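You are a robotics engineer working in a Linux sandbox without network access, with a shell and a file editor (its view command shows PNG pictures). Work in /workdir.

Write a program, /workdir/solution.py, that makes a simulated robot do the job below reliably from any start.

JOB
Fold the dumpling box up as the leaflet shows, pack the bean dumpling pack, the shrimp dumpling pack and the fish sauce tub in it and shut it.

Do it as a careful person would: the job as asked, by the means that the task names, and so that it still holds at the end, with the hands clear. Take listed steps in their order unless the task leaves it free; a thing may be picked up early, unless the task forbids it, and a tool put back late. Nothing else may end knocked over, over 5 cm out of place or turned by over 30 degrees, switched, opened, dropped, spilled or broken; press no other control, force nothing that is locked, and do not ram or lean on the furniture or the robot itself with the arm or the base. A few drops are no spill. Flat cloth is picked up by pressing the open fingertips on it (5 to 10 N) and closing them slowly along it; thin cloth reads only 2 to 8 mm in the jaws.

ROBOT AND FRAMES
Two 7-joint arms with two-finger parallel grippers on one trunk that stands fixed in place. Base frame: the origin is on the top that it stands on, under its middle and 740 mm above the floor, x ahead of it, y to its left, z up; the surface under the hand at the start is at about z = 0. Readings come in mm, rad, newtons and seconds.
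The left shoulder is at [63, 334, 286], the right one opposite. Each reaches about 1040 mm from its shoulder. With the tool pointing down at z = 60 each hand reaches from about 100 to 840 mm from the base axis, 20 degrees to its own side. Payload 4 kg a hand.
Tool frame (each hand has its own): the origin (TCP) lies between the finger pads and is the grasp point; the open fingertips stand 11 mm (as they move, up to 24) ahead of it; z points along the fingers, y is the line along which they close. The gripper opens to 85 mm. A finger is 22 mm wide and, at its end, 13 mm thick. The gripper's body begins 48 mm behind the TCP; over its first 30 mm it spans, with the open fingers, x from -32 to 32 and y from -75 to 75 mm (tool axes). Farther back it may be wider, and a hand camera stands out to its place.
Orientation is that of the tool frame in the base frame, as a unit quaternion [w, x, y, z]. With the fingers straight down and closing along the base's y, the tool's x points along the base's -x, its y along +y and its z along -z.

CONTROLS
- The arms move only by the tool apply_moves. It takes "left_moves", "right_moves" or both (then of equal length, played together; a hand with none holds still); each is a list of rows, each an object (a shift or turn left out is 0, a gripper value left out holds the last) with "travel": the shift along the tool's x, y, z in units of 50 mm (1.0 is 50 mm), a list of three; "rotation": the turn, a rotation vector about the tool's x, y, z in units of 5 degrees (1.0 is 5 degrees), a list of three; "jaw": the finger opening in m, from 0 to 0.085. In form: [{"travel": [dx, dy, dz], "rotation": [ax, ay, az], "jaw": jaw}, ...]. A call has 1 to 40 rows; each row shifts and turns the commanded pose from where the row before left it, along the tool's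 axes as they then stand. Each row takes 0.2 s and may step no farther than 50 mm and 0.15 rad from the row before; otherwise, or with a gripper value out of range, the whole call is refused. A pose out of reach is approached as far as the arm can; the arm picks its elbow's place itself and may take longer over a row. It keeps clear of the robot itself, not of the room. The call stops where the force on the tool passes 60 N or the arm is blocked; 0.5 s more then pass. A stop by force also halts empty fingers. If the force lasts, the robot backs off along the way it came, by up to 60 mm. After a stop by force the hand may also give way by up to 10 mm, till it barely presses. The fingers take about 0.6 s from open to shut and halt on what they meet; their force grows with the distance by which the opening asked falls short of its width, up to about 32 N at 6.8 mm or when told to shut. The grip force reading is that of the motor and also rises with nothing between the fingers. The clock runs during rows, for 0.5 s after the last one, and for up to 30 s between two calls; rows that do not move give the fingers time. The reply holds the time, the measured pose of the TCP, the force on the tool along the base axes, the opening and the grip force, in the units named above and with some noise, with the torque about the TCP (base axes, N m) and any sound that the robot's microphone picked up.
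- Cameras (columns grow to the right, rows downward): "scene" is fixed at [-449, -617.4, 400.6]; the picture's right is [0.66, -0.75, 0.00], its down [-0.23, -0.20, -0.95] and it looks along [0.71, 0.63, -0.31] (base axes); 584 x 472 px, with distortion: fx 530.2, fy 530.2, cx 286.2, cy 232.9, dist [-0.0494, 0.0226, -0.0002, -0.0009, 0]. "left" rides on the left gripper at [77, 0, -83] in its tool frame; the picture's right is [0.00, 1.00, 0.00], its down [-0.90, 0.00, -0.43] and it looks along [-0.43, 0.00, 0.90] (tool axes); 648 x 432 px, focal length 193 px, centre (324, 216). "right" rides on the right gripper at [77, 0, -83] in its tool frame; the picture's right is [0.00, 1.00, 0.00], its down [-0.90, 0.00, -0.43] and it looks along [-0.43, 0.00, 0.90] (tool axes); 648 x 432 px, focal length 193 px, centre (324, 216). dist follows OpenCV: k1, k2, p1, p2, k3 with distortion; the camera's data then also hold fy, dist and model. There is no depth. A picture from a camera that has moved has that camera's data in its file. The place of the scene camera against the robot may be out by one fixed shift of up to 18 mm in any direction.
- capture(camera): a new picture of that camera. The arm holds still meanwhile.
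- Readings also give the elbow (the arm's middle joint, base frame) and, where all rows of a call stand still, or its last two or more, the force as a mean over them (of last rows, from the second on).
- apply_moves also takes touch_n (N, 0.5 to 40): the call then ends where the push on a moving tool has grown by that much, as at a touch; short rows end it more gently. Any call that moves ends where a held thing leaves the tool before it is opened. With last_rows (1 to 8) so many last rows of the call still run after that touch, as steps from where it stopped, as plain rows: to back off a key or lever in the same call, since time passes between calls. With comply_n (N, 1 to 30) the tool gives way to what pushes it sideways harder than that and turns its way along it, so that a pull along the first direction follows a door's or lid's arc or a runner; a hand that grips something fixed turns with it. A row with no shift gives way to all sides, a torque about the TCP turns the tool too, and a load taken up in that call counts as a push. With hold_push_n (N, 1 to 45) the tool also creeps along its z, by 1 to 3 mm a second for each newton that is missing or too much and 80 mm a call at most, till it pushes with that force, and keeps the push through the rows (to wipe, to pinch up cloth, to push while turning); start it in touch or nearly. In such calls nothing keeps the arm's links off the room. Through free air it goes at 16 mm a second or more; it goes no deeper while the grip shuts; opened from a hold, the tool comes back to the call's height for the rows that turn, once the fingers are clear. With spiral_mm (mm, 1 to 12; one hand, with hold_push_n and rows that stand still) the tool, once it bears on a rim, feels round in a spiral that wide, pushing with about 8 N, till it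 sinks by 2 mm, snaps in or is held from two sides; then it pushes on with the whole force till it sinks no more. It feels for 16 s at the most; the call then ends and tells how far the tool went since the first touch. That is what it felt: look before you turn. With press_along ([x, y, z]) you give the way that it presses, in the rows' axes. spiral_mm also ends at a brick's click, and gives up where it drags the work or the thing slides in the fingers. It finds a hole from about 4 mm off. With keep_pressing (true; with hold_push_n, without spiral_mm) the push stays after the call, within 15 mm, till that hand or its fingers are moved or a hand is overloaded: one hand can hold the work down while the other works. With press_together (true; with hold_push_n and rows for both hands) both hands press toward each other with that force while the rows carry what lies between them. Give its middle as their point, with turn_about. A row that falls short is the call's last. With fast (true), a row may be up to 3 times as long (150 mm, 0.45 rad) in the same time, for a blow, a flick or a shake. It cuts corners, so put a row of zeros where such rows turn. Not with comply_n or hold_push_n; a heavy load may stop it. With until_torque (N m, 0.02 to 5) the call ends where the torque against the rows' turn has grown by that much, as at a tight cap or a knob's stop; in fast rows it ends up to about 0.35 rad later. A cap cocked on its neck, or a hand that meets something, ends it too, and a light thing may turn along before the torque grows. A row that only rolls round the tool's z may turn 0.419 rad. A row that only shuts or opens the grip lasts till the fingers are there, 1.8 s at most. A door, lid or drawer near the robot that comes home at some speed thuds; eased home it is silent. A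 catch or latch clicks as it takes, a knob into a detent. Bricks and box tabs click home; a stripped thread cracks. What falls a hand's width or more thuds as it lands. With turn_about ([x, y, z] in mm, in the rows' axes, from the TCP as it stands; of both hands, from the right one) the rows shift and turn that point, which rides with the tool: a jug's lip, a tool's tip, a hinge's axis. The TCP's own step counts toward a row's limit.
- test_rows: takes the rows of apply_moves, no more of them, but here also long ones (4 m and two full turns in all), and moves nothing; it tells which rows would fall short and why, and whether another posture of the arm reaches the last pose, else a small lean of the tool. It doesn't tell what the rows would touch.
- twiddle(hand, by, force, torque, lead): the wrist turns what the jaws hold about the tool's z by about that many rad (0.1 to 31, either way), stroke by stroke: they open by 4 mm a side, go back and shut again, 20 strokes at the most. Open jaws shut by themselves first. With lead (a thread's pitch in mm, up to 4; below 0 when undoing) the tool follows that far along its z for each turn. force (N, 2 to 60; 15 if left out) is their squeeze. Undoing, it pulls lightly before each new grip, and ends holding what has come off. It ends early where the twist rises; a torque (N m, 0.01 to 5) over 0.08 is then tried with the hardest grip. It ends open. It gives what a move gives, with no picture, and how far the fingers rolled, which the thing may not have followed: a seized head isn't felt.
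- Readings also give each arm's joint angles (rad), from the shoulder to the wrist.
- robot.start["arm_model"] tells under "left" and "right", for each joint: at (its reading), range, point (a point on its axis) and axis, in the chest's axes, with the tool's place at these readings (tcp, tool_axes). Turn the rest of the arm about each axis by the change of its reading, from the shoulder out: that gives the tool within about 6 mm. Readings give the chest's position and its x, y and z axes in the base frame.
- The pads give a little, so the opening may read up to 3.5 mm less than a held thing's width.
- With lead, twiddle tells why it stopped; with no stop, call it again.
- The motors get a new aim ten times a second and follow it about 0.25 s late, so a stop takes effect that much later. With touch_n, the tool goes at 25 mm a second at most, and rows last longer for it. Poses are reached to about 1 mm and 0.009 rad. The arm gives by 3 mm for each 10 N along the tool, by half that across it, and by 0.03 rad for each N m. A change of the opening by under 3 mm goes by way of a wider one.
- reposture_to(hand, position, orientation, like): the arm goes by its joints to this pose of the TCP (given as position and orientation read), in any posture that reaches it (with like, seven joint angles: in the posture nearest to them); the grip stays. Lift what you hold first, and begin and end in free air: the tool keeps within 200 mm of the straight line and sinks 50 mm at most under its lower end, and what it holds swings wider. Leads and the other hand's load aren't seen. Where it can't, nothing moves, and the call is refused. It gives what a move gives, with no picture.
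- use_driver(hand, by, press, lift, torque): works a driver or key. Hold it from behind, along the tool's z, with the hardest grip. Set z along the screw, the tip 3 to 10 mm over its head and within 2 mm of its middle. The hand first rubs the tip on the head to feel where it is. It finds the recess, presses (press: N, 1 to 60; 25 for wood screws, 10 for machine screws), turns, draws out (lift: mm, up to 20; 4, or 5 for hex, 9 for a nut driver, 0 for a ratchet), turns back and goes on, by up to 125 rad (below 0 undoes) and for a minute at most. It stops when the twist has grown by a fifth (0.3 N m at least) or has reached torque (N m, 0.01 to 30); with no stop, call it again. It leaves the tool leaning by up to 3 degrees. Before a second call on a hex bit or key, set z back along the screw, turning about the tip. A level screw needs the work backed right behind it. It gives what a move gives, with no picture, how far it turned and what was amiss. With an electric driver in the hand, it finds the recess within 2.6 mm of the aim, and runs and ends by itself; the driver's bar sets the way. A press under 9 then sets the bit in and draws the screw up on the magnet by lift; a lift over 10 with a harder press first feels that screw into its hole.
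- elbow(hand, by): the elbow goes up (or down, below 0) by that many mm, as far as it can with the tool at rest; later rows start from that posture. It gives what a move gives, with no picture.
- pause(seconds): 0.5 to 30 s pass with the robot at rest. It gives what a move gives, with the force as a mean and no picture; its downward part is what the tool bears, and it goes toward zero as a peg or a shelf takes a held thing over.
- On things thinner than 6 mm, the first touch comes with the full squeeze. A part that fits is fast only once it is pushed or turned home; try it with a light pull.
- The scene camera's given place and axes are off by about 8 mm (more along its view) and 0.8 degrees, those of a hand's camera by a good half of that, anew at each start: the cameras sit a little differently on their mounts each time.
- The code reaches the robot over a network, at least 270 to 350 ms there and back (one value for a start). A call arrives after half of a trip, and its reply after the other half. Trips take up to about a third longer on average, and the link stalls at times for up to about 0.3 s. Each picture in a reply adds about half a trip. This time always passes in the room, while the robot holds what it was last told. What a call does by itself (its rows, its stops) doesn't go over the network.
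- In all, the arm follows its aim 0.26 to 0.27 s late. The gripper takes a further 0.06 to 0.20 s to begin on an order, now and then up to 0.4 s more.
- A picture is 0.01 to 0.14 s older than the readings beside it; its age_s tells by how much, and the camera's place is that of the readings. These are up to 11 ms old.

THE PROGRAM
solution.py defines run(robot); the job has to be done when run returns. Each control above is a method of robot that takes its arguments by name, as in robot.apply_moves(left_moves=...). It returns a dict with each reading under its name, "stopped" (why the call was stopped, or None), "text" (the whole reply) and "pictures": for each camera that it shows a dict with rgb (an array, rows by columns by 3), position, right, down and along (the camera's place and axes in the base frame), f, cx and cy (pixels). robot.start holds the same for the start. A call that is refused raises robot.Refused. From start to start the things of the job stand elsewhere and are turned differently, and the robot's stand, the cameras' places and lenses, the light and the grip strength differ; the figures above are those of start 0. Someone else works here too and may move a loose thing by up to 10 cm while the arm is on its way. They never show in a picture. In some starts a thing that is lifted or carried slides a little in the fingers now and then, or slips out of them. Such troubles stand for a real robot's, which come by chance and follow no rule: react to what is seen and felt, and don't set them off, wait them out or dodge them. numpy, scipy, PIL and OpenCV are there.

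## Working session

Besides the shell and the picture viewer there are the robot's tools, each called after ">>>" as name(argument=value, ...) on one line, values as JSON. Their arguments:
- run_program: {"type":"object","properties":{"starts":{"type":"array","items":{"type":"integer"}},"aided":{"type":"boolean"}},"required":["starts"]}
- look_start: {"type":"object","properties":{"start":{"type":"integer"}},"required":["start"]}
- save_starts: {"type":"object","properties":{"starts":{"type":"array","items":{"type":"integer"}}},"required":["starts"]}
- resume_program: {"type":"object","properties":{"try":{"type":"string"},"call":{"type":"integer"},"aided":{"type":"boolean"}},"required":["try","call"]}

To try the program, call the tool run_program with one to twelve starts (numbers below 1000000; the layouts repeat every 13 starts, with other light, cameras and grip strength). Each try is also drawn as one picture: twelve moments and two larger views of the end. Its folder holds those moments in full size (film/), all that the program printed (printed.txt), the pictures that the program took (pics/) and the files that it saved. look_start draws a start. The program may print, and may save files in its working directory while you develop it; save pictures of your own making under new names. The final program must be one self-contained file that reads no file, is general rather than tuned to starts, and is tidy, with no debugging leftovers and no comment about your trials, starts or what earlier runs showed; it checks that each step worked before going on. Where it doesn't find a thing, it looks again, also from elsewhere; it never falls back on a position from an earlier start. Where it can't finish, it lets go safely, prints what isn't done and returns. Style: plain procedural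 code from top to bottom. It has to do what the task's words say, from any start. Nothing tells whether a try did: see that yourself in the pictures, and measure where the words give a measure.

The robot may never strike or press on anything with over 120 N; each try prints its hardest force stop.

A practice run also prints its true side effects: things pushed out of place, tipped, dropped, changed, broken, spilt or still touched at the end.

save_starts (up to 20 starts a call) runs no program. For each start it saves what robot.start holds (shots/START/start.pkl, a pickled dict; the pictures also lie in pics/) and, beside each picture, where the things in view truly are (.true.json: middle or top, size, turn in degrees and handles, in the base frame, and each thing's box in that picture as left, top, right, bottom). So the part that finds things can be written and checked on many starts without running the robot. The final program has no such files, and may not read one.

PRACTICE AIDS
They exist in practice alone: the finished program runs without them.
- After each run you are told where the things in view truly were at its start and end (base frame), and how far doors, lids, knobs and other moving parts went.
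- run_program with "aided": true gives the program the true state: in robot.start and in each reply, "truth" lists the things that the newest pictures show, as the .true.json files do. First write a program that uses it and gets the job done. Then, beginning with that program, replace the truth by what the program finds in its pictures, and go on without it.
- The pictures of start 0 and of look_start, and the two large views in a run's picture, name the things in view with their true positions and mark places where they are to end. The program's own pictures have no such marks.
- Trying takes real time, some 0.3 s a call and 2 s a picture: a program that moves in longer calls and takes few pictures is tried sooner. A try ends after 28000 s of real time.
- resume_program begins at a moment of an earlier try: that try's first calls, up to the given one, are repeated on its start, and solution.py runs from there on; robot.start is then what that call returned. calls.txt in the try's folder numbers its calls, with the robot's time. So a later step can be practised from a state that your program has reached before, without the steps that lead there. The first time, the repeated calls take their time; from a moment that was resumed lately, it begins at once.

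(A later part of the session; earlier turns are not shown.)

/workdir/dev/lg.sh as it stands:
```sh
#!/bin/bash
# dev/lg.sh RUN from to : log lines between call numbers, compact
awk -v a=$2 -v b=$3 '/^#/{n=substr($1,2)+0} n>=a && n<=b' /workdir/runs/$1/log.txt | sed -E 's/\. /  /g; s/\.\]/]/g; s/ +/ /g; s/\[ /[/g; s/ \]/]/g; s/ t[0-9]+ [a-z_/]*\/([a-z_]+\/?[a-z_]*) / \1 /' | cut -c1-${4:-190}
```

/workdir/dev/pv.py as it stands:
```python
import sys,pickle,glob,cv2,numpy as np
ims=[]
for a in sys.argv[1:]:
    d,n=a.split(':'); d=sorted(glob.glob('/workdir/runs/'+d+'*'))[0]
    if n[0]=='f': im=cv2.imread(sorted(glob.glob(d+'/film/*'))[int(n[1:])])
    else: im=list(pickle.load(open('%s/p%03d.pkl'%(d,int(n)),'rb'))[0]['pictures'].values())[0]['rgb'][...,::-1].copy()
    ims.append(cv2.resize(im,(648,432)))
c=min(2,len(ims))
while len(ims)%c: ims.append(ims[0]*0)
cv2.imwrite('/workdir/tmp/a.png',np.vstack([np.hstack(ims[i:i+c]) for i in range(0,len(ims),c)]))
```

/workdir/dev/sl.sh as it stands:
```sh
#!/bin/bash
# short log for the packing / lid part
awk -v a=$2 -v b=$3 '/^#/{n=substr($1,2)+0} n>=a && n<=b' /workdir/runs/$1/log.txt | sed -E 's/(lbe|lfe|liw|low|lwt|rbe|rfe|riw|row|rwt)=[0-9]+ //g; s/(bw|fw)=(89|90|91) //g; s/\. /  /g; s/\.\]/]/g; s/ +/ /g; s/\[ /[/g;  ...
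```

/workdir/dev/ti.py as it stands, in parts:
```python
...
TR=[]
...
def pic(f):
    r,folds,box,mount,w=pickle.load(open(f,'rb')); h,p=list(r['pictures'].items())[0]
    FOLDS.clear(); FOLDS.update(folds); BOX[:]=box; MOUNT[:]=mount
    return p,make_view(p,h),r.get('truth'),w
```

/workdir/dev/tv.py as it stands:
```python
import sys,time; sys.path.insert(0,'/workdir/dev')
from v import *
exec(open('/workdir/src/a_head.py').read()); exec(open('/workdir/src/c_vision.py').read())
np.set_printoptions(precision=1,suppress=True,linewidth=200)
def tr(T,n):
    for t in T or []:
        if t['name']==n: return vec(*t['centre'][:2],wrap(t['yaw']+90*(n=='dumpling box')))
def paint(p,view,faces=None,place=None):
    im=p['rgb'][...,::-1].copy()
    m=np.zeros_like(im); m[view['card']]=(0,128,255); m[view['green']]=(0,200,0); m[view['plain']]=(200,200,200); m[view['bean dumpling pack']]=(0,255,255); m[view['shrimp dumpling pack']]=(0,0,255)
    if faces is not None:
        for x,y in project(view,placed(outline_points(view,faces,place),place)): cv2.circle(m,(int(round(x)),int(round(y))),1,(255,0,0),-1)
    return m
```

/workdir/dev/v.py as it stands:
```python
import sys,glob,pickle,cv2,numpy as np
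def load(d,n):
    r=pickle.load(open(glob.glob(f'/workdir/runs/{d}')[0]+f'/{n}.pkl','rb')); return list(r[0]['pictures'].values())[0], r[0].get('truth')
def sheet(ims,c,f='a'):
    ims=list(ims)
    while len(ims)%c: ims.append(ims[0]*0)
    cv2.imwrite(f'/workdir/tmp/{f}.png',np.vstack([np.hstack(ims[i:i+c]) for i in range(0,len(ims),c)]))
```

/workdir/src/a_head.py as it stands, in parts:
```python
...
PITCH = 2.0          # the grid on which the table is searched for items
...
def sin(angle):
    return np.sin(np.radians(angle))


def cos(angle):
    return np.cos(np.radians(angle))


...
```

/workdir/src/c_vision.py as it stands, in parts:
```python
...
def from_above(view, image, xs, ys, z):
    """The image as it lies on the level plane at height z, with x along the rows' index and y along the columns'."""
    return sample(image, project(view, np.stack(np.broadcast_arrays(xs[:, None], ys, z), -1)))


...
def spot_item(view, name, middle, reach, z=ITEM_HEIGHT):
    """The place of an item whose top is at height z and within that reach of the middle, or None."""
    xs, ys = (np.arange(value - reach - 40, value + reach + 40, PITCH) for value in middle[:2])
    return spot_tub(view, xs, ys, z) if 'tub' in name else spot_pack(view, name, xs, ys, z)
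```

```bash
cd /workdir; grep -n "MARK\|>> wall" runs/050_start3/log.txt | tr '\n' ';'; echo; dev/lg.sh 050_start3 125 200 200 | tail -62
```

```text
1:MARK 0 get_ready;7:MARK 4 find_blank;15:MARK 10 feel_wall;19:  >> wall 500.0588223538334;21:MARK 13 clear_blank;57:MARK 34 drag_blank;85:MARK 58 crease_back_ears;140:MARK 108 raise_back_wall;160:MARK 123 raise_front_wall;193:MARK 154 fold_front_ears;210:MARK 170 fold_sides;227:MARK 186 fault;
#133 bear bw=90 lbe=92 rbe=90 B[446 304 1] y0 t0 | r [-138.4 -71.1 25] e[0.4 0.1 1.3] F[0.2 0 2.5] g0.4 
#134 lift_flap bw=90 lbe=92 rbe=90 B[446 304 1] y0 t0 | r [-134.4 -70.3 25] e[-1.9 0.7 1.3] F[-1.7 0.1 3.1] g0.4 
#135 bear bw=90 lbe=92 rbe=90 B[446 304 1] y0 t0 | r [-132.9 -70 24.9] e[-3.9 1 1.2] F[-5.4 -1.8 5.5] g0.4 
#136 bear bw=90 lbe=92 rbe=90 B[446 304 1] y0 t0 | r [-132.8 -69.9 24.8] e[-5.1 1.1 1.1] F[-6.7 -2.6 6.2] g0.4 
#137 lift_flap bw=90 fw=28 lbe=92 rbe=90 B[446 304 1] y0 t0 | r [-124.2 -69.7 56] e[-5 1.3 -1.7] F[-7.1 -1.1 2] g0.4 
#138 lift_flap bw=90 fw=9 lbe=92 rbe=90 B[446 304 1] y0 t0 | r [-138 -71.2 58.1] e[0.7 -0.3 0.4] F[0.3 0.1 0.5] g0.4 
#139 lift_flap bw=90 fw=8 lbe=92 rbe=90 B[446 304 1] y0 t0 | r [-132.2 -70.4 25.4] e[-3.1 0.6 -0.3] F[-2.8 -0.2 0.7] g0.4 
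#140 lift_flap bw=90 fw=63 lbe=92 rbe=90 B[446 304 1] y0 t0 | r [-96.8 -69.7 74.1] e[-1 1.3 0.7] F[-1.7 1.2 1.3] g0.4 
#141 lift_flap bw=90 fw=120 lbe=92 rbe=90 B[446 304 1] y0 t0 | r [-39.7 -71.6 69.4] e[-3.4 -0.6 2.4] F[-6.3 -4 5.2] g0.4 ELB[379 -160.7 499.6] 
#142 lift_flap bw=90 fw=62 lbe=92 rbe=90 B[446 304 1] y0 t0 | r [-80.2 -71.3 130.9] e[-0.4 -0.3 -0.8] F[0.1 1 0.5] g0.4 
#143 t355 raise_front_wall bw=90 fw=62 lbe=92 rbe=90 B[446 304 1] y0 t0 | r [-70.2 -86.8 125.9] e[-0.2 1.2 0.9] F[0.1 0.5 0] g60.3 
#144 t357 raise_front_wall bw=90 fw=62 lbe=92 rbe=90 B[446 304 1] y0 t0 | r [-71.1 -62 55.1] e[-1.1 0 -1.9] F[0.1 0.5 -0.6] g60.3 
#145 t359 raise_front_wall bw=90 fw=89 lbe=92 rbe=90 B[446 304 1] y0 t0 | r [-55.6 -62.2 57.3] e[-1.1 -0.2 -0.7] F[-2.3 -1.2 0.9] g1.8 
#146 bear bw=90 fw=89 lbe=92 rbe=90 B[446 304 1] y0 t0 | l [4.8 17.6 26.5] e[-0.3 0.2 3] F[-5.6 0.9 11] g0.0 
#147 bear bw=90 fw=89 lbe=92 rbe=90 B[446 304 1] y0 t0 | l [5.3 17.2 26.9] e[0.2 -0.2 0.7] F[-2.9 1 5.6] g0.0 
#148 bear bw=90 fw=89 lbe=92 rbe=90 B[446 304 1] y0 t0 | l [5.3 17.2 26.9] e[0.2 -0.2 -0.1] F[-2.6 1.3 5.3] g0.0 
#149 bear bw=90 fw=89 lbe=92 rbe=90 B[446 304 1] y0 t0 | l [5.3 17.4 27.4] e[0.2 0 -0.4] F[-1 -0.7 2.6] g0.0 
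#150 t368 raise_front_wall bw=90 fw=89 lbe=92 rbe=90 B[446 342 1] y0 t0 | l [6.8 57.7 26.8] e[1.6 0.6 -1] F[0.3 0.1 5] g0.0 | r [-54.8 -23.8 57.5] e[-0.5 -1.6 -0.5] F[-4.5 -2.5 1.6] g1.8 
#151 bear bw=90 fw=90 lbe=92 rbe=90 B[446 343 1] y0 t0 | r [-54.6 -62.6 57.3] e[-3.1 -0.6 -0.7] F[-6.5 -3.9 2.1] g1.8 
#152 t372 raise_front_wall bw=90 fw=90 lbe=92 rbe=90 B[446 344 1] y0 t0 | l [-10.4 48.1 151.2] e[0.2 1.5 -2.3] F[-0.4 0 1] g0.0 
#153 find_box bw=90 fw=90 lbe=92 rbe=90 B[446 344 1] y0 t0 | l [-80.3 60.2 239.2] e[0.4 -0.1 -0.8] F[-0.3 0.2 0.3] g85.5 
#154 PIC raise_front_wall/look_at_box/find_box
 >> box [445.1 344.3 -0.2]
MARK 154 fold_front_ears
#155 turn_front_ear bw=90 fw=90 rbe=90 B[446 345 1] y0 t0 | l [-105 113.7 120.4] e[0 -1.3 0.4] F[0.1 0.3 -0.9] g39.6 
#156 turn_front_ear bw=90 fw=90 rbe=90 B[446 345 1] y0 t0 | l [-104.8 114.1 53.7] e[0.2 -0.9 1.7] F[0.3 0.2 -0.9] g39.6 
#157 turn_front_ear bw=90 fw=90 lbe=92 lfe=154 rbe=90 B[446 345 1] y0 t0 | l [-53.8 58.5 51] e[0.7 1.5 -1] F[0.1 0.6 -0.3] g39.8 
#158 grip bw=90 fw=89 lbe=92 lfe=172 rbe=90 B[445 345 1] y0 t0 | l [-52.5 58.9 51.1] e[1.7 1.3 -0.5] F[2.8 -0 0.1] g7.6 
#159 turn_front_ear bw=90 fw=89 lbe=92 lfe=172 rbe=90 B[446 345 1] y0 t0 | l [-51.5 58.7 51.3] e[-1 1.7 -0.7] F[-1.2 2.7 0.3] g7.6 
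#160 let_go bw=90 fw=89 lbe=92 lfe=172 rbe=90 B[446 345 1] y0 t0 | r [-53.4 -61.4 57.7] e[0.1 0.4 -0.3] F[-3 -0.4 -0.2] g1.8 
#161 grip bw=90 fw=89 lbe=92 lfe=172 rbe=90 B[445 343 2] y0 t0 | r [-52 -61.5 57.9] e[1.5 0.3 -0.1] F[-0.5 -0.1 0.1] g40.1 
#162 let_go bw=90 fw=89 lbe=92 lfe=172 rbe=90 B[445 343 2] y0 t0 | r [-52.3 -88.6 129] e[2.3 -1.3 0.6] F[-0.3 -0.5 0.7] g40.1 
#163 turn_front_ear bw=90 fw=89 lbe=92 lfe=172 B[445 343 2] y0 t0 | r [-105.9 -115.2 119.4] e[-0.9 -0.2 -0.6] F[-0.5 -0.2 -0.1] g40.1 
#164 turn_front_ear bw=90 fw=89 lbe=92 lfe=172 B[445 343 2] y0 t0 | r [-106.6 -113.8 53.9] e[-1.6 1.2 1.9] F[0.1 0.4 -0.2] g40.1 
#165 turn_front_ear bw=90 fw=89 lbe=92 lfe=172 rbe=90 rfe=156 B[445 344 2] y0 t0 | r [-56.1 -57.5 50.1] e[-1.6 -0.5 -1.9] F[0.3 0 -0.4] g40.1 
#166 grip bw=89 fw=89 lbe=92 lfe=172 rbe=90 rfe=172 B[444 342 1] y-1 t0 | r [-53.8 -58.6 50.9] e[1.3 -1.4 -0.3] F[2.4 0.6 -0] g7.7 
#167 turn_front_ear bw=90 fw=89 lbe=92 lfe=172 rbe=90 rfe=172 B[445 343 2] y0 t0 | r [-51.3 -58.1 51.4] e[-0.9 -1.1 -0.6] F[-0 -1.4 -0.2] g7.7 
#168 let_go bw=90 fw=89 lbe=92 lfe=172 rbe=90 rfe=172 B[445 343 2] y0 t0 | r [-52.7 -58.2 51.7] e[1.6 -0.8 -0.1] F[1.9 -0.4 -1.8] g7.7 
#169 grip bw=90 fw=89 lbe=92 lfe=172 rbe=90 rfe=155 B[445 343 2] y0 t0 | r [-54.8 -57.5 52] e[-0.4 -0.1 0.2] F[0.6 -0.1 -0.1] g39.9 
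#170 let_go bw=90 fw=89 lbe=92 lfe=172 rbe=90 rfe=100 B[445 343 2] y0 t0 | r [-56.4 -68.9 125.5] e[0.1 -1 -0.6] F[-0.2 -0.2 0.7] g39.9 
MARK 170 fold_sides
#171 raise_side_wall bw=90 fw=89 lbe=92 lfe=172 rfe=100 B[445 343 2] y0 t0 | r [-98.6 -159.2 130] e[1.4 0.8 0] F[0.1 -0.4 0] g0.0 
#172 raise_side_wall bw=89 fw=89 lbe=92 lfe=172 llw=1 low=9 rfe=100 B[443 342 18] y-1 t10 | l [-53.8 65.3 55.9] e[-0.2 -1.2 -0.2] F[-0.5 0.1 0.2] g7.6 
#173 raise_side_wall bw=89 fw=89 lbe=92 lfe=172 llw=1 low=9 rfe=100 B[443 343 18] y-1 t10 | r [-85.6 -193 29.5] e[-0.7 1.1 0.7] F[0.2 0 -0.7] g0.0 
#174 raise_side_wall bw=89 fw=89 lbe=92 lfe=172 llw=1 low=9 rfe=100 B[444 343 18] y0 t10 | r [-59.6 -194.5 29.2] e[0.3 -0.5 0.4] F[-2 -0.2 -0.2] g0.0 
#175 raise_side_wall bw=89 fw=89 lbe=92 lfe=172 rbe=90 rfe=100 riw=2 row=28 rwt=3 B[444 342 2] y0 t1 | r [-59.5 -184.3 47.7] e[0.4 0.9 -0.1] F[-2.4 0.5 -0.5] g0.0 | l [-53.1 56.6 51.8] e[0.4 -0.4 -0.2
#176 raise_side_wall bw=90 fw=89 lbe=92 lfe=172 llw=1 rfe=100 riw=3 row=29 rwt=3 B[445 341 2] y0 t0 | l [-51.4 56 51.3] e[-0.9 -1 -0.7] F[-2.9 0.5 0.8] g7.6 
#177 raise_side_wall fw=89 lbe=92 lfe=172 rbe=90 rfe=100 riw=5 row=85 rwt=6 B[445 342 2] y0 t0 | r [-52.8 -103.8 120.6] e[0.6 -0.1 -0.3] F[-1.5 -0.5 -0.4] g0.0 
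#178 roll_inner_wall fw=89 lbe=92 lfe=172 rbe=93 rfe=100 riw=14 row=90 rwt=72 B[445 342 1] y0 t0 | r [-3.4 -45.9 101.3] e[1 -0.9 0.5] F[-0.3 0.2 -0.1] g0.0 
#179 roll_inner_wall fw=89 lbe=92 lfe=172 rbe=93 rfe=100 riw=16 row=85 rwt=78 B[445 342 1] y0 t0 | r [-3.4 -55.8 97] e[0.5 0.7 -0.2] F[0.3 -0.3 0.8] g34.9 
#180 roll_inner_wall fw=89 lbe=92 lfe=172 rbe=93 rfe=100 riw=10 row=59 rwt=70 B[446 342 1] y0 t0 | r [-0.9 -72.7 90.8] e[0.8 0.3 0.4] F[-0.4 -0.4 0.8] g72.0 
#181 roll_inner_wall fw=89 lbe=92 lfe=172 rbe=87 rfe=100 riw=2 row=52 rwt=109 B[445 342 1] y0 t0 | r [-0.7 -75.1 78.2] e[1.2 -1.1 7.3] F[-1.7 -3.4 10.2] g72.0 
#182 roll_inner_wall fw=89 lbe=92 lfe=172 rbe=145 rfe=140 riw=-24 row=59 rwt=131 B[446 347 1] y0 t0 | r [-1.9 -73 84.4] e[1.5 -5 20.6] F[-5 -15.8 29.1] g50.0 
#183 roll_inner_wall fw=89 lbe=92 lfe=172 rbe=148 rfe=142 riw=-32 row=59 rwt=137 B[446 347 1] y0 t0 | r [-2 -73.5 84.4] e[1.9 0.5 33.1] F[-5 -11.4 39.9] g48.4 
#184 roll_inner_wall fw=89 lbe=92 lfe=172 rbe=148 rfe=141 riw=-34 row=59 rwt=140 B[446 347 2] y0 t1 | r [-1.9 -74.5 83.9] e[2.4 3.5 35.5] F[-5.2 -8.2 42.4] g48.4 
#185 roll_inner_wall fw=89 lbe=92 lfe=172 rbe=148 rfe=137 riw=-34 row=58 rwt=140 B[446 347 2] y0 t1 | r [-1.9 -76.1 84] e[2.6 5.9 35.2] F[-3.7 -4.9 42] g48.4 
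#186 roll_inner_wall fw=89 lbe=92 lfe=172 rbe=105 rfe=106 riw=-30 row=50 rwt=137 B[446 348 2] y0 t0 | r [-2.6 -79.2 86] e[1.9 2.8 55.2] F[-5.3 -8.1 13.3] g38.8 ['stopped in row 6 (right hand): the for
MARK 186 fault
#187 grip bw=89 fw=80 lbe=91 lfe=104 rbe=92 rfe=99 riw=-14 row=15 rwt=102 B[445 418 18] y0 t12 | l [-52.1 60.7 52.2] e[-0.2 -1.4 0] F[-0.6 0.7 0.1] g28.1 
#188 t458 withdraw fw=62 lfe=104 rbe=92 rfe=99 riw=-14 row=15 rwt=101 B[444 418 19] y0 t12 | l [-54.4 66.8 141.6] e[-0.8 -1.4 -0.1] F[-0 -0.1 0.4] g28.1 
#189 grip bw=65 lbe=91 l=2 rbe=92 rfe=99 riw=-14 row=27 rwt=84 B[364 404 4] y1 t3 | r [-2.6 -76.8 82.4] e[0.2 -0.4 -0.1] F[-0.4 -0.1 0.1] g22.0 
#190 t466 withdraw bw=60 fw=62 lbe=91 lfe=104 l=2 rbe=92 riw=-14 rwt=83 B[336 404 1] y0 t0 | r [-18.5 -75 169.6] e[0.4 1.1 -0.2] F[0 -0.1 0.3] g22.0 
```

```bash
cd /workdir; for s in 2 9; do echo == $s; grep "MARK" runs/050_start$s/log.txt | tail -2 | tr '\n' ';'; echo; dev/sl.sh 050_start$s 0 999 260 | tail -22; done
```

```text
== 2
MARK 207 pack_items;MARK 221 fault;
 >> bean dumpling pack [113.5 -64.5 -71.6] 1.0
 >> shrimp dumpling pack [120.9 -165.9 23.2] 1.0
 >> tub 10.0 -230.0 0.26 1.10 0.88 0.20
 >> grasp (-0.10, (31.20), array([114.2, -66.7, 24.1, 108.4, 2.2, -6.6]), 7, 54)
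#213 pick_up B[395 399 1] y0 t0 | l [-277.9 -476.6 125.9] e[1.1 -0.1 2.5] F[-0.7 0 -0.3] g85.1 
#214 PIC pack_items/pack_item/pick_up ('bean', [114.0, -64.0, 9.0], -71.0, 0) ('shri', [121.0, -166.0, 9.0], -157.0, 0) ('fish', [9.0, -230.0, 9.0], -99.0, 0)
 >> bean dumpling pack [114 -63 -71.6] 0.87
 >> shrimp dumpling pack [122.1 -165.7 22.2] 0.99
 >> tub -36.49 -214.5 -0.0 0.01 112.11 -0.25
 >> grasp (-0.10, (30.57), array([114.7, -65.2, 24.1, 108.4, 2.2, -6.6]), 7, 54)
#215 pick_up B[395 399 1] y0 t0 | l [-279.4 -470.7 66.5] e[1.2 -2.1 -2.3] F[0 0.1 -0.6] g85.1 
#216 pick_up B[395 399 1] y0 t0 | l [-282.2 -463.3 23.4] e[0.2 0.1 -0.7] F[0.1 0.1 -0] g85.1 
#217 grip B[395 399 1] y0 t0 | l [-282.2 -463.2 23.6] e[0.1 0.2 -0.2] F[0 0 0.2] g53.9 
#218 pick_up B[395 399 1] y0 t0 | l [-277.9 -470.2 83.1] e[2 0 -0.2] F[-0.1 -0.1 -0.1] g53.9 
#219 pick_up B[395 399 1] y0 t0 | l [-216 -488.2 127.2] e[1.2 0.3 -2.8] F[0.5 -0.3 -0.8] g53.9 
#220 pack_item B[395 399 1] y0 t0 | l [-79 -159 119.8] e[-3.4 0.7 -0.2] F[-0.4 0 -0.4] g49.0 ['stopped in row 28 (left hand): the held thing left the tool
#221 pack_item B[395 399 1] y0 t0 ['left hand out of reach, approached as far as the arm can: row 14 (row 14: joint 6, 7 at its end (1 is at the s']
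MARK 221 fault
#222 grip B[395 399 1] y0 t0 | l [-112.8 -203.7 120.6] e[0 0.3 -0.1] F[-0.2 0 0.1] g66.6 
#223 t561 withdraw B[395 399 1] y0 t0 | l [-115.2 -201.7 180.4] e[-2.2 2 -30.3] F[-0.3 -0.4 0.1] g66.6 ['left hand out of reach, approached as far as the arm can: row 7 (row 7: joint 6, 7 at its end (1 is at the sho']
#224 grip B[395 399 1] y0 t0 | r [-73.2 -937.7 326.3] e[0 0 0] F[0.2 0.1 -0.1] g60.2 
#225 t568 withdraw B[395 399 1] y0 t0 | r [-72.2 -937.1 415.7] e[1.2 0.8 -0.6] F[-0.2 0.3 0] g60.2 
== 9
MARK 230 pack_items;MARK 264 fault;
#254 find_items B[445 345 1] y0 t0 
#255 PIC pack_items/pack_item/find_items ('bean', [447.0, 347.0, 11.0], 172.0, 0) ('shri', [190.0, -103.0, 9.0], 21.0, 0) ('fish', [102.0, -209.0, 9.0], 138.0, 0)
 >> shrimp dumpling pack [189.7 -102.3 21.8] 0.99
 >> tub 102.0 -208.0 0.27 1.05 0.90 0.20
 >> grasp (-0.10, (55.34), array([187.5, -103.2, 24.1, 21.8, -6.5, -2.6]), 7, 54)
#256 pick_up B[445 345 1] y0 t0 | l [-265.3 -456.9 122.3] e[0.8 -0.7 -1.1] F[-0 -0.2 -0.1] g85.4 
#257 PIC pack_items/pack_item/pick_up ('bean', [447.0, 347.0, 11.0], 172.0, 0) ('shri', [190.0, -103.0, 9.0], 21.0, 0) ('fish', [102.0, -209.0, 9.0], 138.0, 0)
 >> shrimp dumpling pack [190.3 -102.3 20] 0.88
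 >> tub 101.72 -206.31 0.27 1.02 0.88 0.20
 >> grasp (-0.10, (56.13), array([188.1, -103.1, 24.1, 20 , -6.6, -2.4]), 7, 54)
#258 pick_up B[445 345 1] y0 t0 | l [-258.4 -452.8 68.5] e[0.9 0.6 -0.3] F[0.1 -0.1 -0.7] g85.4 
#259 pick_up B[445 345 1] y0 t0 | l [-253.7 -451.5 23.4] e[0.5 -0 -0.7] F[0.1 -0.2 -0] g85.4 
#260 grip B[445 345 1] y0 t0 | l [-253.8 -451.6 23.6] e[0.2 -0.1 -0.2] F[0 0.2 0.2] g53.8 
#261 pick_up B[445 345 1] y0 t0 | l [-260.4 -453.8 82.8] e[0.4 0.3 -0.5] F[0.2 0.1 -0.2] g53.8 
#262 pick_up B[445 345 1] y0 t0 | l [-262.5 -438.5 129.8] e[-0.2 0 -0.2] F[-0.3 0.5 -0.6] g53.8 
#263 pack_item B[445 345 1] y0 t0 | l [-209 -229.1 119.4] e[-135.9 -68.3 -0.6] F[0.1 -0.7 0.4] g46.7 ['heard: thud', 'stopped in row 31 (left hand): the held thing left the tool
#264 pack_item B[445 345 1] y0 t0 ["left hand out of reach, approached as far as the arm can: row 13 (row 13: the arm would meet the robot's body;"]
MARK 264 fault
#265 grip B[445 345 1] y0 t0 | l [-245.3 -368.5 125.7] e[0.2 0.1 0.1] F[0.2 0.1 -0.1] g67.1 
#266 t668 withdraw B[445 345 1] y0 t0 | l [-244.9 -368.3 146.8] e[0.8 0.4 -68.8] F[-0.4 0.4 0.1] g67.1 ["left hand out of reach, approached as far as the arm can: row 3 (row 3: the arm would meet the robot's body; s"]
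#267 grip B[445 345 1] y0 t0 | r [-107.7 -887.9 327.6] e[0 0 0] F[0.1 -0.1 0.3] g60.1 
#268 t675 withdraw B[445 345 1] y0 t0 | r [-108.4 -888.2 417.9] e[-0.6 0 0.3] F[-0.1 0.5 -0] g60.1 
```

```bash
cd /workdir; dev/sl.sh 050_start6 0 999 260 | tail -16; echo; dev/sl.sh 050_start4 0 999 200 | grep -v "press\|bear" | sed -n 7,200p | cut -c1-170 | grep -v "PIC" | head -70
```

```text
#242 set_down B[442 347 1] y0 t0 | l [-0.2 3.8 46.9] e[0.1 3.4 2.4] F[0 0 0.7] g54.1 ['stopped in row 6 (left hand): the force on the tool changed by as much as was asked
#243 grip B[442 347 1] y0 t0 | l [-0.2 3.7 46.9] e[0 -0.1 0] F[-0.2 0.2 0] g66.1 
#244 set_down B[442 347 1] y0 t0 | l [-0.7 0.2 108.2] e[-0.4 -0.2 -1.3] F[0.5 0.7 -0.1] g66.1 
#245 lies_in_box B[442 347 1] y0 t0 | l [-23.4 0.1 166.4] e[1.6 0.1 -3.6] F[-0.5 0.1 0.9] g85.0 
#246 PIC pack_items/pack_item/lies_in_box ('bean', [447.0, 347.0, 11.0], -8.0, 0) ('shri', [445.0, 351.0, 28.0], -7.0, 0)
 >> shrimp dumpling pack [445.9 351.4 -7.6] 0.98
#247 pack_item B[442 347 1] y0 t0 | l [-69.4 -161.7 230.8] e[3.5 -1.9 0.8] F[0.6 -0.6 1] g85.0 
#248 find_items B[442 347 1] y0 t0 | l [-283.6 -488.2 240.1] e[0 -1.1 0.1] F[0.5 0.1 0.3] g85.0 
#249 find_items B[442 347 1] y0 t0 
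#250 PIC pack_items/pack_item/find_items ('bean', [447.0, 347.0, 11.0], -8.0, 0) ('shri', [445.0, 351.0, 28.0], -7.0, 0) ('fish', [183.0, -201.0, 9.0], 3.0, 0)
 >> tub 394.0 -410.0 0.25 0.88 0.81 0.08
MARK 250 fault
#251 grip B[442 347 1] y0 t0 | l [-283.5 -488.3 240.6] e[0 0 0] F[0.2 0.2 -0.1] g85.0 
#252 t636 withdraw B[442 347 1] y0 t0 | l [-283.9 -489.1 331.1] e[-0.3 -0.8 0.5] F[-0.4 0 0.2] g85.0 
#253 grip B[442 347 1] y0 t0 | r [-106.1 -888.5 333] e[0 0 0] F[0.1 0.2 -0.2] g60.1 
#254 t643 withdraw B[442 347 1] y0 t0 | r [-105.4 -888.9 423] e[0 -0.4 0] F[0.1 0.4 0.2] g60.1 

#5 t23 find_blank B[51 160 1] y36 t0 | l [249 190.2 230.4] e[-1 0.2 0.4] F[-0.2 0.1 -0.7] g85.2 
#7 t28 find_blank B[51 160 1] y36 t0 | l [230 129.4 230.5] e[0 -0.6 0.5] F[-0.4 -0.1 -0.1] g85.2 
#9 t32 find_blank B[51 160 1] y36 t0 | l [290 199.6 229.8] e[0 -0.4 -0.2] F[-0.2 0.2 0.2] g85.2 
 >> blank [50 160.7 35.6] 0.80 [2 -2.8 6.2 0.3 0.3 -0]
MARK 10 feel_wall
#11 t39 feel_wall B[51 160 1] y36 t0 | l [261.5 -150.9 209.9] e[0.5 0.1 -0.1] F[0.6 0.1 -0.1] g0.2 
WRIST feel_wall left [550.2 190 210 0 -25 0] x 419 d 300..437
#12 t45 feel_wall B[51 160 1] y36 t0 | l [367 -225.7 210.5] e[-70.4 0.6 0.5] F[0.4 0.1 -0.2] g0.2 ['stopped in row 15 (left hand): the force on the tool changed by as muc
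 >> wall 499.93
#13 t48 feel_wall B[51 160 1] y36 t0 | l [245.4 -140 229.5] e[1.1 -0.4 -0.5] F[-0.9 -0 0.3] g85.1 
MARK 13 clear_blank
#14 t54 clear_blank B[51 160 1] y36 t0 | l [156 -126.6 239.8] e[0.5 -1.5 -0.2] F[-0.4 -0.1 0.2] g85.1 
 >> bean dumpling pack None 0.6
 >> shrimp dumpling pack [179 -128.3 0] 0.79
 >> tub -289.98 -179.27 -0.0 0.01 24.43 0.0
MARK 15 drag_blank
#16 find_box B[51 160 1] y36 t0 | l [326.8 11.2 239.6] e[-0.6 -0.1 -0.4] F[0.1 0.4 -0] g85.1 
 >> box [48.7 161.6 35.4]
#18 t64 drag_blank B[51 160 1] y36 t0 | l [395.6 109.9 240.7] e[-2.2 0.1 0.7] F[0 0.5 -0.2] g85.1 
#19 t70 drag_blank B[51 160 1] y36 t0 | r [150.2 -0.8 97.8] e[0.6 -0.6 -2.2] F[0.1 0.4 -0.4] g85.5 
#24 t82 drag_blank B[164 206 1] y24 t0 | r [313.7 -78.7 12.5] e[-0.9 0.9 5.9] F[-3.4 -1 10] g85.8 
#25 t83 drag_blank B[164 206 1] y24 t0 | r [313.7 -80.9 35.7] e[0.4 -0.9 -0.9] F[0.1 -0.2 0.6] g85.1 
#26 t86 drag_blank B[164 206 1] y24 t0 | r [152 -133.9 149.7] e[0.2 0.3 -0.3] F[-0.5 -0.7 0.1] g85.1 
#27 find_box B[164 206 1] y24 t0 | l [327.1 9.3 239.2] e[0.2 -1.6 -0.8] F[-0.1 -0.7 -0] g85.1 
 >> box [162.5 206.6 23.5]
#29 t93 drag_blank B[164 206 1] y24 t0 | l [244.1 191.6 238.8] e[0.1 -0.4 -1.2] F[-0 0.2 0.2] g85.1 
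#30 t96 drag_blank B[164 206 1] y24 t0 | r [150.9 -1 100] e[1.2 -0.6 0] F[0.2 0.2 -0.4] g85.1 
#36 t108 drag_blank B[195 220 1] y20 t0 | r [198.4 -7.8 12.5] e[-3.3 2.2 8.3] F[-3.7 0.5 10.1] g85.3 
#37 t110 drag_blank B[196 220 1] y20 t0 | r [200.1 -10.5 34.6] e[-0.7 0.4 0.4] F[0 -0.1 0.5] g85.1 
#38 t112 drag_blank B[196 220 1] y20 t0 | r [53.4 -95.2 150.3] e[-0.5 0.6 0.3] F[-0.4 -0.7 0] g85.1 
#39 find_box B[196 220 1] y20 t0 | l [196.9 81.9 240.2] e[0.5 0.2 0.2] F[-0.1 -0.9 -0.1] g85.1 
 >> box [194.3 220.1 19.5]
#41 t117 drag_blank B[196 220 1] y20 t0 | l [195.9 208.5 241.2] e[-0.5 2 1.2] F[-0.3 0.9 -0.1] g85.1 
#42 t120 drag_blank B[196 220 1] y20 t0 | r [151.5 0.1 99.8] e[1.3 0.6 -0.2] F[0.2 0.3 -0.4] g85.1 
#48 t131 drag_blank B[200 232 1] y17 t0 | r [163.8 3.3 12.3] e[-2.2 2.2 8.3] F[-3.8 -0.1 10.3] g85.6 
#49 t133 drag_blank B[200 232 1] y16 t0 | r [164.6 -0.4 33.8] e[-0.2 -1.1 -0.2] F[0.3 -0.2 0.4] g85.3 
#50 t136 drag_blank B[200 232 1] y16 t0 | r [25.6 -93.2 150.6] e[-0.4 0.8 0.6] F[-0.5 -0.4 -0.1] g85.3 
#51 find_box B[200 232 1] y16 t0 | l [156.1 92.7 241.2] e[0.6 -0.4 1.2] F[0.2 -0.7 -0.1] g85.1 
 >> box [198.9 232.9 16.1]
#53 t141 drag_blank B[200 232 1] y16 t0 | l [174.9 206.6 240.1] e[-0.4 0 0.1] F[-0.1 0.6 0.1] g85.1 
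#54 t144 drag_blank B[200 232 1] y16 t0 | r [150.3 0.2 99.7] e[0.3 0.3 -0.3] F[0.2 0.3 -0.4] g85.3 
#60 t156 drag_blank B[199 235 1] y15 t0 | r [154.5 1.3 12.4] e[-1.7 2 8.1] F[-3.3 -1 12] g85.7 
#61 t157 drag_blank B[199 235 1] y15 t0 | r [155.7 -1.1 35.2] e[0.1 0 0.9] F[0 -0.3 0.9] g85.2 
#62 t160 drag_blank B[199 235 1] y15 t0 | r [23.5 -102.2 148.6] e[-0 1.3 -1.4] F[-0.3 -0.7 0.5] g85.2 
#63 find_box B[199 235 1] y15 t0 | l [141.5 91.2 239.4] e[-0.4 -0.2 -0.6] F[-0 -0.6 0.2] g85.1 
 >> box [197.6 235.9 15]
#65 t165 drag_blank B[199 235 1] y15 t0 | l [170.5 206.9 239.1] e[-1.4 0 -0.9] F[0 0.7 -0.1] g85.1 
#66 t168 drag_blank B[199 235 1] y15 t0 | r [149.3 -0.8 100.5] e[-0.4 -0.9 0.5] F[-0.1 0.4 -0.2] g85.2 
#72 t179 drag_blank B[196 243 1] y13 t0 | r [155.5 1.2 12.6] e[-1.4 2.4 8.8] F[-3.1 -1 10.7] g85.5 
#73 t181 drag_blank B[197 242 1] y13 t0 | r [157.2 -1.3 34.6] e[0.9 0.5 0.8] F[-0.2 -0.1 0.2] g85.1 
#74 t184 drag_blank B[197 242 1] y13 t0 | r [25.1 -105.3 150.7] e[-0.8 0.7 0.7] F[-0.6 -0.4 0.6] g85.1 
#75 find_box B[197 242 1] y13 t0 | l [141.2 89.4 240.8] e[0.8 -1.1 0.8] F[0.2 -0.7 0.1] g85.1 
 >> box [195.6 242.9 12.8]
#77 t189 drag_blank B[197 242 1] y13 t0 | l [162.5 206.9 239.6] e[-1.6 0.6 -0.4] F[-0.1 0.8 0.1] g85.1 
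#78 t192 drag_blank B[197 242 1] y13 t0 | r [151.2 0.2 99.6] e[1.1 0.4 -0.4] F[0.1 0.6 -0.6] g85.1 
#84 t203 drag_blank B[198 246 1] y12 t0 | r [154.7 0.5 12.4] e[-2.4 2.8 8.2] F[-3.5 -0.5 10.2] g85.6 
#85 t205 drag_blank B[198 246 1] y12 t0 | r [156.3 -2.6 34.5] e[-0.2 0.1 0.3] F[0.1 0.1 0.5] g85.3 
#86 t208 drag_blank B[198 246 1] y12 t0 | r [30 -112.2 150.6] e[-0.2 0.1 0.6] F[-0.4 -0.2 0.3] g85.3 
#87 find_box B[198 246 1] y12 t0 | l [137.5 89 240.2] e[0.1 0.1 0.2] F[0.2 -0.6 -0] g85.1 
 >> box [197 246.6 11.7]
#89 t213 drag_blank B[198 246 1] y12 t0 | l [157.3 205.8 240.1] e[-0.5 0 0.1] F[0.3 0.5 -0.1] g85.1 
#90 t216 drag_blank B[198 246 1] y12 t0 | r [150.1 -0.4 100] e[0.2 -0.4 0] F[-0.2 0.3 -0.4] g85.3 
#96 t227 drag_blank B[199 248 1] y11 t0 | r [152.1 0.3 12.3] e[-2.6 3 8.1] F[-3.5 -0.1 9.7] g85.8 
#97 t229 drag_blank B[199 248 1] y11 t0 | r [154.5 -2.5 34.3] e[0.4 0.8 0.1] F[0.1 -0 0.4] g85.5 
#98 t232 drag_blank B[199 248 1] y11 t0 | r [30 -113 149.3] e[-0.6 2.1 -0.7] F[-0.3 -0 0.2] g85.5 
MARK 98 fault
#99 grip B[199 248 1] y11 t0 | l [157.1 205.9 240] e[0 0.1 0] F[0.1 -0.1 0] g85.1 
#100 t239 withdraw B[199 248 1] y11 t0 | l [158.2 205.2 330.1] e[1.1 -0.4 0.1] F[-0.1 -0.1 0.2] g85.1 
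#101 grip B[199 248 1] y11 t0 | r [30.1 -113.1 149.4] e[0 0 0] F[0.2 0 -0.1] g85.5 
#102 t246 withdraw B[199 248 1] y11 t0 | r [29.3 -113.9 240.8] e[-0.5 -1.3 1.4] F[0.1 0.2 0.2] g85.5 
```

```bash
cd /workdir; for s in 0 1 2 3 4 5 6 7 8 9 10 12; do echo -n "$s: "; awk '/MARK.*drag_blank/{f=1} /MARK.*crease_back/{f=0} f&&/>> box/{printf "%s ", $0}' runs/050_start$s/log.txt | sed -E 's/>> box//g; s/ +/ /g'; echo; done; python3 dev/pv.py 050_start6:250 050_start4:f3
```

```text
0:  [166.2 161.2 -0. ] [193.6 241.2 2.7] [195. 270.7 0.6] 
1:  [122.4 164.7 -8.8] [188.7 248.5 1.2] [196.5 272.7 0.5] 
2:  [ 69.7 163.7 -18.6] [139.4 256.2 -3.7] [150.1 270.6 1. ] 
3:  [ 92.6 163.4 -18.2] [181.9 258.6 -2.9] [197.1 268.1 1.5] 
4:  [ 48.7 161.6 35.4] [162.5 206.6 23.5] [194.3 220.1 19.5] [198.9 232.9 16.1] [197.6 235.9 15. ] [195.6 242.9 12.8] [197. 246.6 11.7] 
5:  [177.4 130.5 15. ] [188.3 233.6 8.8] [194.2 268. 2.6] 
6:  [187.8 171.6 9.4] [192.7 251.7 3.3] [196.8 274.6 0.3] 
7:  [ 92.6 165. 3. ] [174.4 249.1 2.2] [195.2 276.2 0.2] 
8:  [ 73.4 174.5 -7.3] [174.9 250.2 0.3] [196.9 272.4 0.8] 
9:  [149.6 164.7 20. ] [187.5 237.8 11.5] [188.9 259.1 7.1] [195.1 262.9 5.7] [195.9 265.4 5.1] 
10:  [142.9 150.4 -15.3] [196.4 247.1 0.1] [198.3 270.4 0.7] 
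12:  [103.3 153.2 7. ] [179.7 242.4 4.6] [194.1 275.2 0.2] 
```

View /workdir/tmp/a.png

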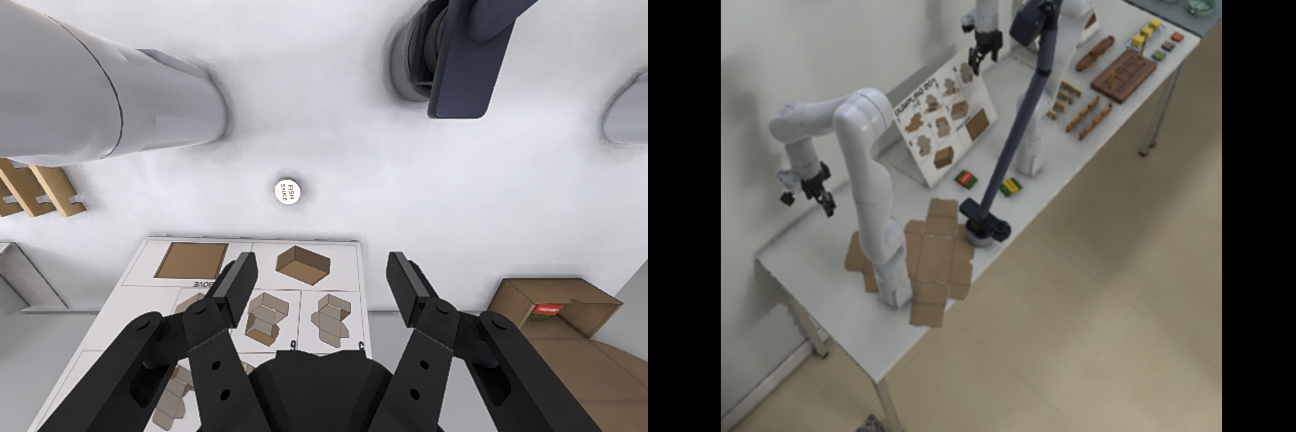

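```bash
cd /workdir; cat dev/ti.py; ls shots | tr '\n' ' '; ls runs/050_start6 | head -40 | tr '\n' ' '
```

```text
exec(open('/workdir/dev/tv.py').read())
import pickle, glob, plan
TR=[]
def trace(*a): TR.append(a)
def pic(f):
    r,folds,box,mount,w=pickle.load(open(f,'rb')); h,p=list(r['pictures'].items())[0]
    FOLDS.clear(); FOLDS.update(folds); BOX[:]=box; MOUNT[:]=mount
    return p,make_view(p,h),r.get('truth'),w
0 1 10 11 12 2 3 4 5 6 7 8 9 calls.txt film film.png log.txt p006.pkl p008.pkl p010.pkl p015.pkl p017.pkl p029.pkl p041.pkl p065.pkl p066.pkl p091.pkl p098.pkl p135.pkl p181.pkl p207.pkl p212.pkl p214.pkl p227.pkl p231.pkl p233.pkl p246.pkl p250.pkl pics printed.txt solution.py state_000.pkl state_004.pkl state_010.pkl state_013.pkl state_015.pkl state_041.pkl state_091.pkl state_107.pkl state_135.pkl state_151.pkl state_207.pkl state_250.pkl 
```

```bash
cd /workdir; cat dev/tv.py | head -20; cat > tmp/t1.py <<'E'
exec(open('/workdir/dev/ti.py').read())
p,view,truth,w=pic('/workdir/runs/050_start6/p250.pkl')
TR.clear(); print(spot_item(view,'fish sauce tub',(183,-201),20), TR)
xs,ys=np.arange(130,240,1.),np.arange(-255,-145,1.)
a=from_above(view,view['light'],xs,ys,18)
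print(np.round(a[53,::4],2))
cv2.imwrite('/workdir/tmp/a.png',cv2.resize(np.clip(a*170,0,255).astype(np.uint8),None,fx=4,fy=4))
E
python3 tmp/t1.py
```

```text
import sys,time; sys.path.insert(0,'/workdir/dev')
from v import *
exec(open('/workdir/src/a_head.py').read()); exec(open('/workdir/src/c_vision.py').read())
np.set_printoptions(precision=1,suppress=True,linewidth=200)
def tr(T,n):
    for t in T or []:
        if t['name']==n: return vec(*t['centre'][:2],wrap(t['yaw']+90*(n=='dumpling box')))
def paint(p,view,faces=None,place=None):
    im=p['rgb'][...,::-1].copy()
    m=np.zeros_like(im); m[view['card']]=(0,128,255); m[view['green']]=(0,200,0); m[view['plain']]=(200,200,200); m[view['bean dumpling pack']]=(0,255,255); m[view['shrimp dumpling pack']]=(0,0,255)
    if faces is not None:
        for x,y in project(view,placed(outline_points(view,faces,place),place)): cv2.circle(m,(int(round(x)),int(round(y))),1,(255,0,0),-1)
    return m
[ 183.8 -201.4    0. ] [('tub', np.float64(183.0), np.float64(-201.0), np.float32(0.2537209), np.float32(1.1423556), np.float32(0.8959632), np.float32(0.18489215))]
[1.1 1.1 1.1 1.1 1.  1.  1.  0.9 0.9 1.2 1.1 1.1 0.9 1.1 1.  0.9 1.  1.2 1.2 0.8 0.8 0.8 0.9 0.9 0.9 1.  1.  1. ]
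```

```bash
cd /workdir; cat > tmp/t2.py <<'E'
exec(open('/workdir/dev/ti.py').read())
from multiprocessing import Pool
def feats(view,xs,ys,z):
    light, radius = from_above(view, view['light'], xs, ys, z), 22
    def circle(r):
        shifts = [np.float32([[1, 0, -r * sin(angle) / PITCH], [0, 1, -r * cos(angle) / PITCH]]) for angle in range(0, 360, 20)]
        return np.array([cv2.warpAffine(light, shift, light.shape[::-1]) for shift in shifts])
    rim, ring = circle(radius - 3), circle(radius + 3)
    brightness = np.maximum(np.median(rim, 0), 0.01)
    letters = cv2.blur(light, (11, 11)) / brightness
    drops = np.sort(np.minimum((rim - ring) / brightness, 0.3), 0)
    even=np.sort(rim, 0)[2]/brightness
    score = drops[1:].mean(0) * (drops[2] > 0.02) * (even > 0.75)
    score *= (brightness > 0.75) * (letters > 0.5) * (letters < 0.93)
    return score,brightness,letters,drops[2],even
def one(f):
    p,view,truth,w=pic(f)
    if not any(k in w for k in('find_items','clear_blank','pick_up')): return
    xs,ys=np.arange(-180,520,2.),np.arange(-430,270,2.)
    F=feats(view,xs,ys,18); t=tr(truth,'fish sauce tub'); s=F[0].copy(); o=f[14:]+' '+w.split('/')[-1][:9]
    d=np.hypot(xs[:,None]-t[0],ys-t[1]) if t is not None else s*0+999
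    for m in (d<10,d>25):
        i,j=np.unravel_index(np.argmax(s*m+m*1e-6),s.shape); o+=' | %4d %4d '%(xs[i],ys[j])+' '.join('%.2f'%a[i,j] for a in F) if m.any() and (s[i,j]>0 or m.sum()<200) else ' | -'
    return o
for o in Pool(8).map(one,sorted(glob.glob('/workdir/runs/0[45][0-9]*/p*.pkl'))[-420:]):
    if o and not o.endswith('| - | -'): print(o)
E
python3 tmp/t2.py 2>&1 | tail -70
```

```text
046_start11/p223.pkl find_item |  206 -122 0.27 1.14 0.88 0.21 0.99 | -
046_start11/p225.pkl pick_up |  198 -126 -0.00 0.74 1.39 -0.46 0.51 | -
047_start11/p224.pkl find_item |  206 -122 0.27 1.16 0.89 0.22 0.98 | -
047_start11/p226.pkl pick_up |  198 -126 -0.00 0.72 1.40 -0.47 0.00 | -
047_start11/p243.pkl find_item |  206 -122 0.26 1.15 0.88 0.21 0.99 | -
047_start11/p245.pkl pick_up |  206 -122 0.29 1.19 0.93 0.26 0.94 | -
047_start11/p262.pkl find_item |  206 -122 0.27 1.15 0.88 0.22 0.99 | -
047_start11/p264.pkl pick_up |  206 -122 0.23 1.04 0.86 0.13 0.98 | -
050_start0/p015.pkl clear_bla |    6 -204 0.00 1.14 0.93 -0.06 0.86 | -
050_start1/p015.pkl clear_bla |  164 -104 0.22 1.14 0.86 0.13 0.96 | -
050_start10/p015.pkl clear_bla |  234 -164 0.24 1.26 0.88 0.17 0.97 | -
050_start10/p215.pkl find_item |  234 -164 0.26 1.17 0.92 0.20 0.92 | -
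050_start10/p217.pkl pick_up |  236 -164 0.24 1.17 0.87 0.16 0.99 | -
050_start10/p235.pkl find_item |  236 -164 0.26 1.16 0.91 0.19 0.99 | -
050_start10/p238.pkl pick_up |  234 -162 0.25 1.13 0.88 0.18 0.80 | -
050_start10/p256.pkl find_item |  234 -164 0.26 1.15 0.91 0.20 0.89 | -
050_start10/p258.pkl pick_up |  234 -164 0.25 1.10 0.89 0.20 0.85 | -
050_start12/p015.pkl clear_bla |  204 -128 0.24 1.24 0.87 0.16 0.99 | -
050_start2/p015.pkl clear_bla |    8 -232 0.16 1.11 0.87 0.04 0.97 | -
050_start2/p212.pkl find_item |   10 -230 0.26 1.10 0.88 0.20 0.95 | -
050_start2/p214.pkl pick_up |   10 -232 0.22 1.04 0.86 0.11 0.92 | -
050_start3/p015.pkl clear_bla |  214   60 0.30 1.08 0.90 0.30 0.89 | -
050_start3/p018.pkl find_item |  216   62 0.30 1.18 0.88 0.30 0.86 | -
050_start3/p020.pkl pick_up |  214   62 0.30 1.09 0.87 0.30 0.89 | -
050_start3/p034.pkl clear_bla |  188 -184 0.20 1.17 0.91 0.11 0.93 | -
050_start4/p015.pkl clear_bla |  144 -300 0.23 0.97 0.85 0.13 0.93 | -
050_start5/p015.pkl clear_bla |  162 -318 0.20 1.04 0.88 0.07 0.92 | -
050_start6/p015.pkl clear_bla |  184 -200 0.23 1.12 0.89 0.14 0.91 | -
050_start6/p212.pkl find_item |  182 -200 0.26 1.16 0.91 0.20 0.90 |  396 -410 0.25 0.89 0.83 0.10 0.82
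050_start6/p214.pkl pick_up |  186 -202 0.22 1.09 0.90 0.12 0.97 | -
050_start6/p231.pkl find_item |  182 -200 0.25 1.14 0.90 0.18 0.92 |  396 -410 0.25 0.90 0.81 0.09 0.82
050_start6/p233.pkl pick_up |  182 -200 0.23 1.06 0.86 0.12 0.96 | -
050_start6/p250.pkl find_item |  182 -200 0.24 1.13 0.91 0.18 0.89 |  394 -410 0.26 0.89 0.82 0.09 0.82
050_start7/p015.pkl clear_bla |  198  -26 0.23 1.13 0.87 0.14 0.97 | -
050_start7/p219.pkl find_item |  198  -26 0.26 1.20 0.91 0.21 0.99 | -
050_start7/p221.pkl pick_up |  198  -26 0.24 1.14 0.86 0.16 0.88 | -
050_start7/p239.pkl find_item |  198  -26 0.26 1.18 0.91 0.21 1.00 | -
050_start7/p241.pkl pick_up |  198  -26 0.20 1.12 0.87 0.11 0.98 | -
050_start7/p258.pkl find_item |  198  -26 0.26 1.16 0.92 0.21 0.99 | -
050_start7/p260.pkl pick_up |  198  -24 0.24 1.08 0.89 0.17 0.95 | -
050_start8/p015.pkl clear_bla |  140  -98 0.22 1.09 0.86 0.15 0.97 | -
050_start8/p211.pkl find_item |  140  -98 0.30 1.20 0.93 0.30 0.96 | -
050_start8/p213.pkl pick_up |  142 -100 0.24 1.06 0.88 0.14 0.88 | -
050_start8/p230.pkl find_item |  132 -104 0.00 1.05 1.09 -0.14 0.67 | -
050_start8/p232.pkl pick_up |  132 -104 0.00 0.81 1.20 -0.22 0.00 | -
050_start8/p252.pkl find_item |  140  -98 0.30 1.21 0.93 0.30 0.99 | -
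050_start8/p254.pkl pick_up |  138 -100 0.25 1.12 0.87 0.20 0.81 | -
050_start9/p015.pkl clear_bla |  102 -206 0.22 1.14 0.89 0.14 0.92 | -
050_start9/p235.pkl find_item |  102 -208 0.27 1.04 0.92 0.18 0.97 | -
050_start9/p237.pkl pick_up |  100 -208 0.22 1.13 0.91 0.14 0.92 | -
050_start9/p255.pkl find_item |  102 -208 0.27 1.06 0.91 0.21 0.97 | -
050_start9/p257.pkl pick_up |  102 -206 0.28 1.03 0.89 0.22 0.94 | -
```

```bash
cd /workdir; sed -i 's/(letters < 0.93)/(letters < 0.97)/' tmp/t2.py; python3 tmp/t2.py 2>&1 | grep -v "0\.[123][0-9] [01]\.[0-9][0-9] [^|]*| -$"; python3 dev/pv.py 050_start8:230 050_start8:232
```

```text
046_start11/p225.pkl pick_up |  198 -126 -0.00 0.74 1.39 -0.46 0.51 | -
047_start11/p226.pkl pick_up |  198 -126 -0.00 0.72 1.40 -0.47 0.00 | -
050_start0/p015.pkl clear_bla |    6 -204 0.00 1.14 0.93 -0.06 0.86 | -
050_start6/p212.pkl find_item |  182 -200 0.26 1.16 0.91 0.20 0.90 |  396 -410 0.25 0.89 0.83 0.10 0.82
050_start6/p231.pkl find_item |  182 -200 0.25 1.14 0.90 0.18 0.92 |  396 -410 0.25 0.90 0.81 0.09 0.82
050_start6/p250.pkl find_item |  182 -200 0.24 1.13 0.91 0.18 0.89 |  394 -410 0.26 0.89 0.82 0.09 0.82
```

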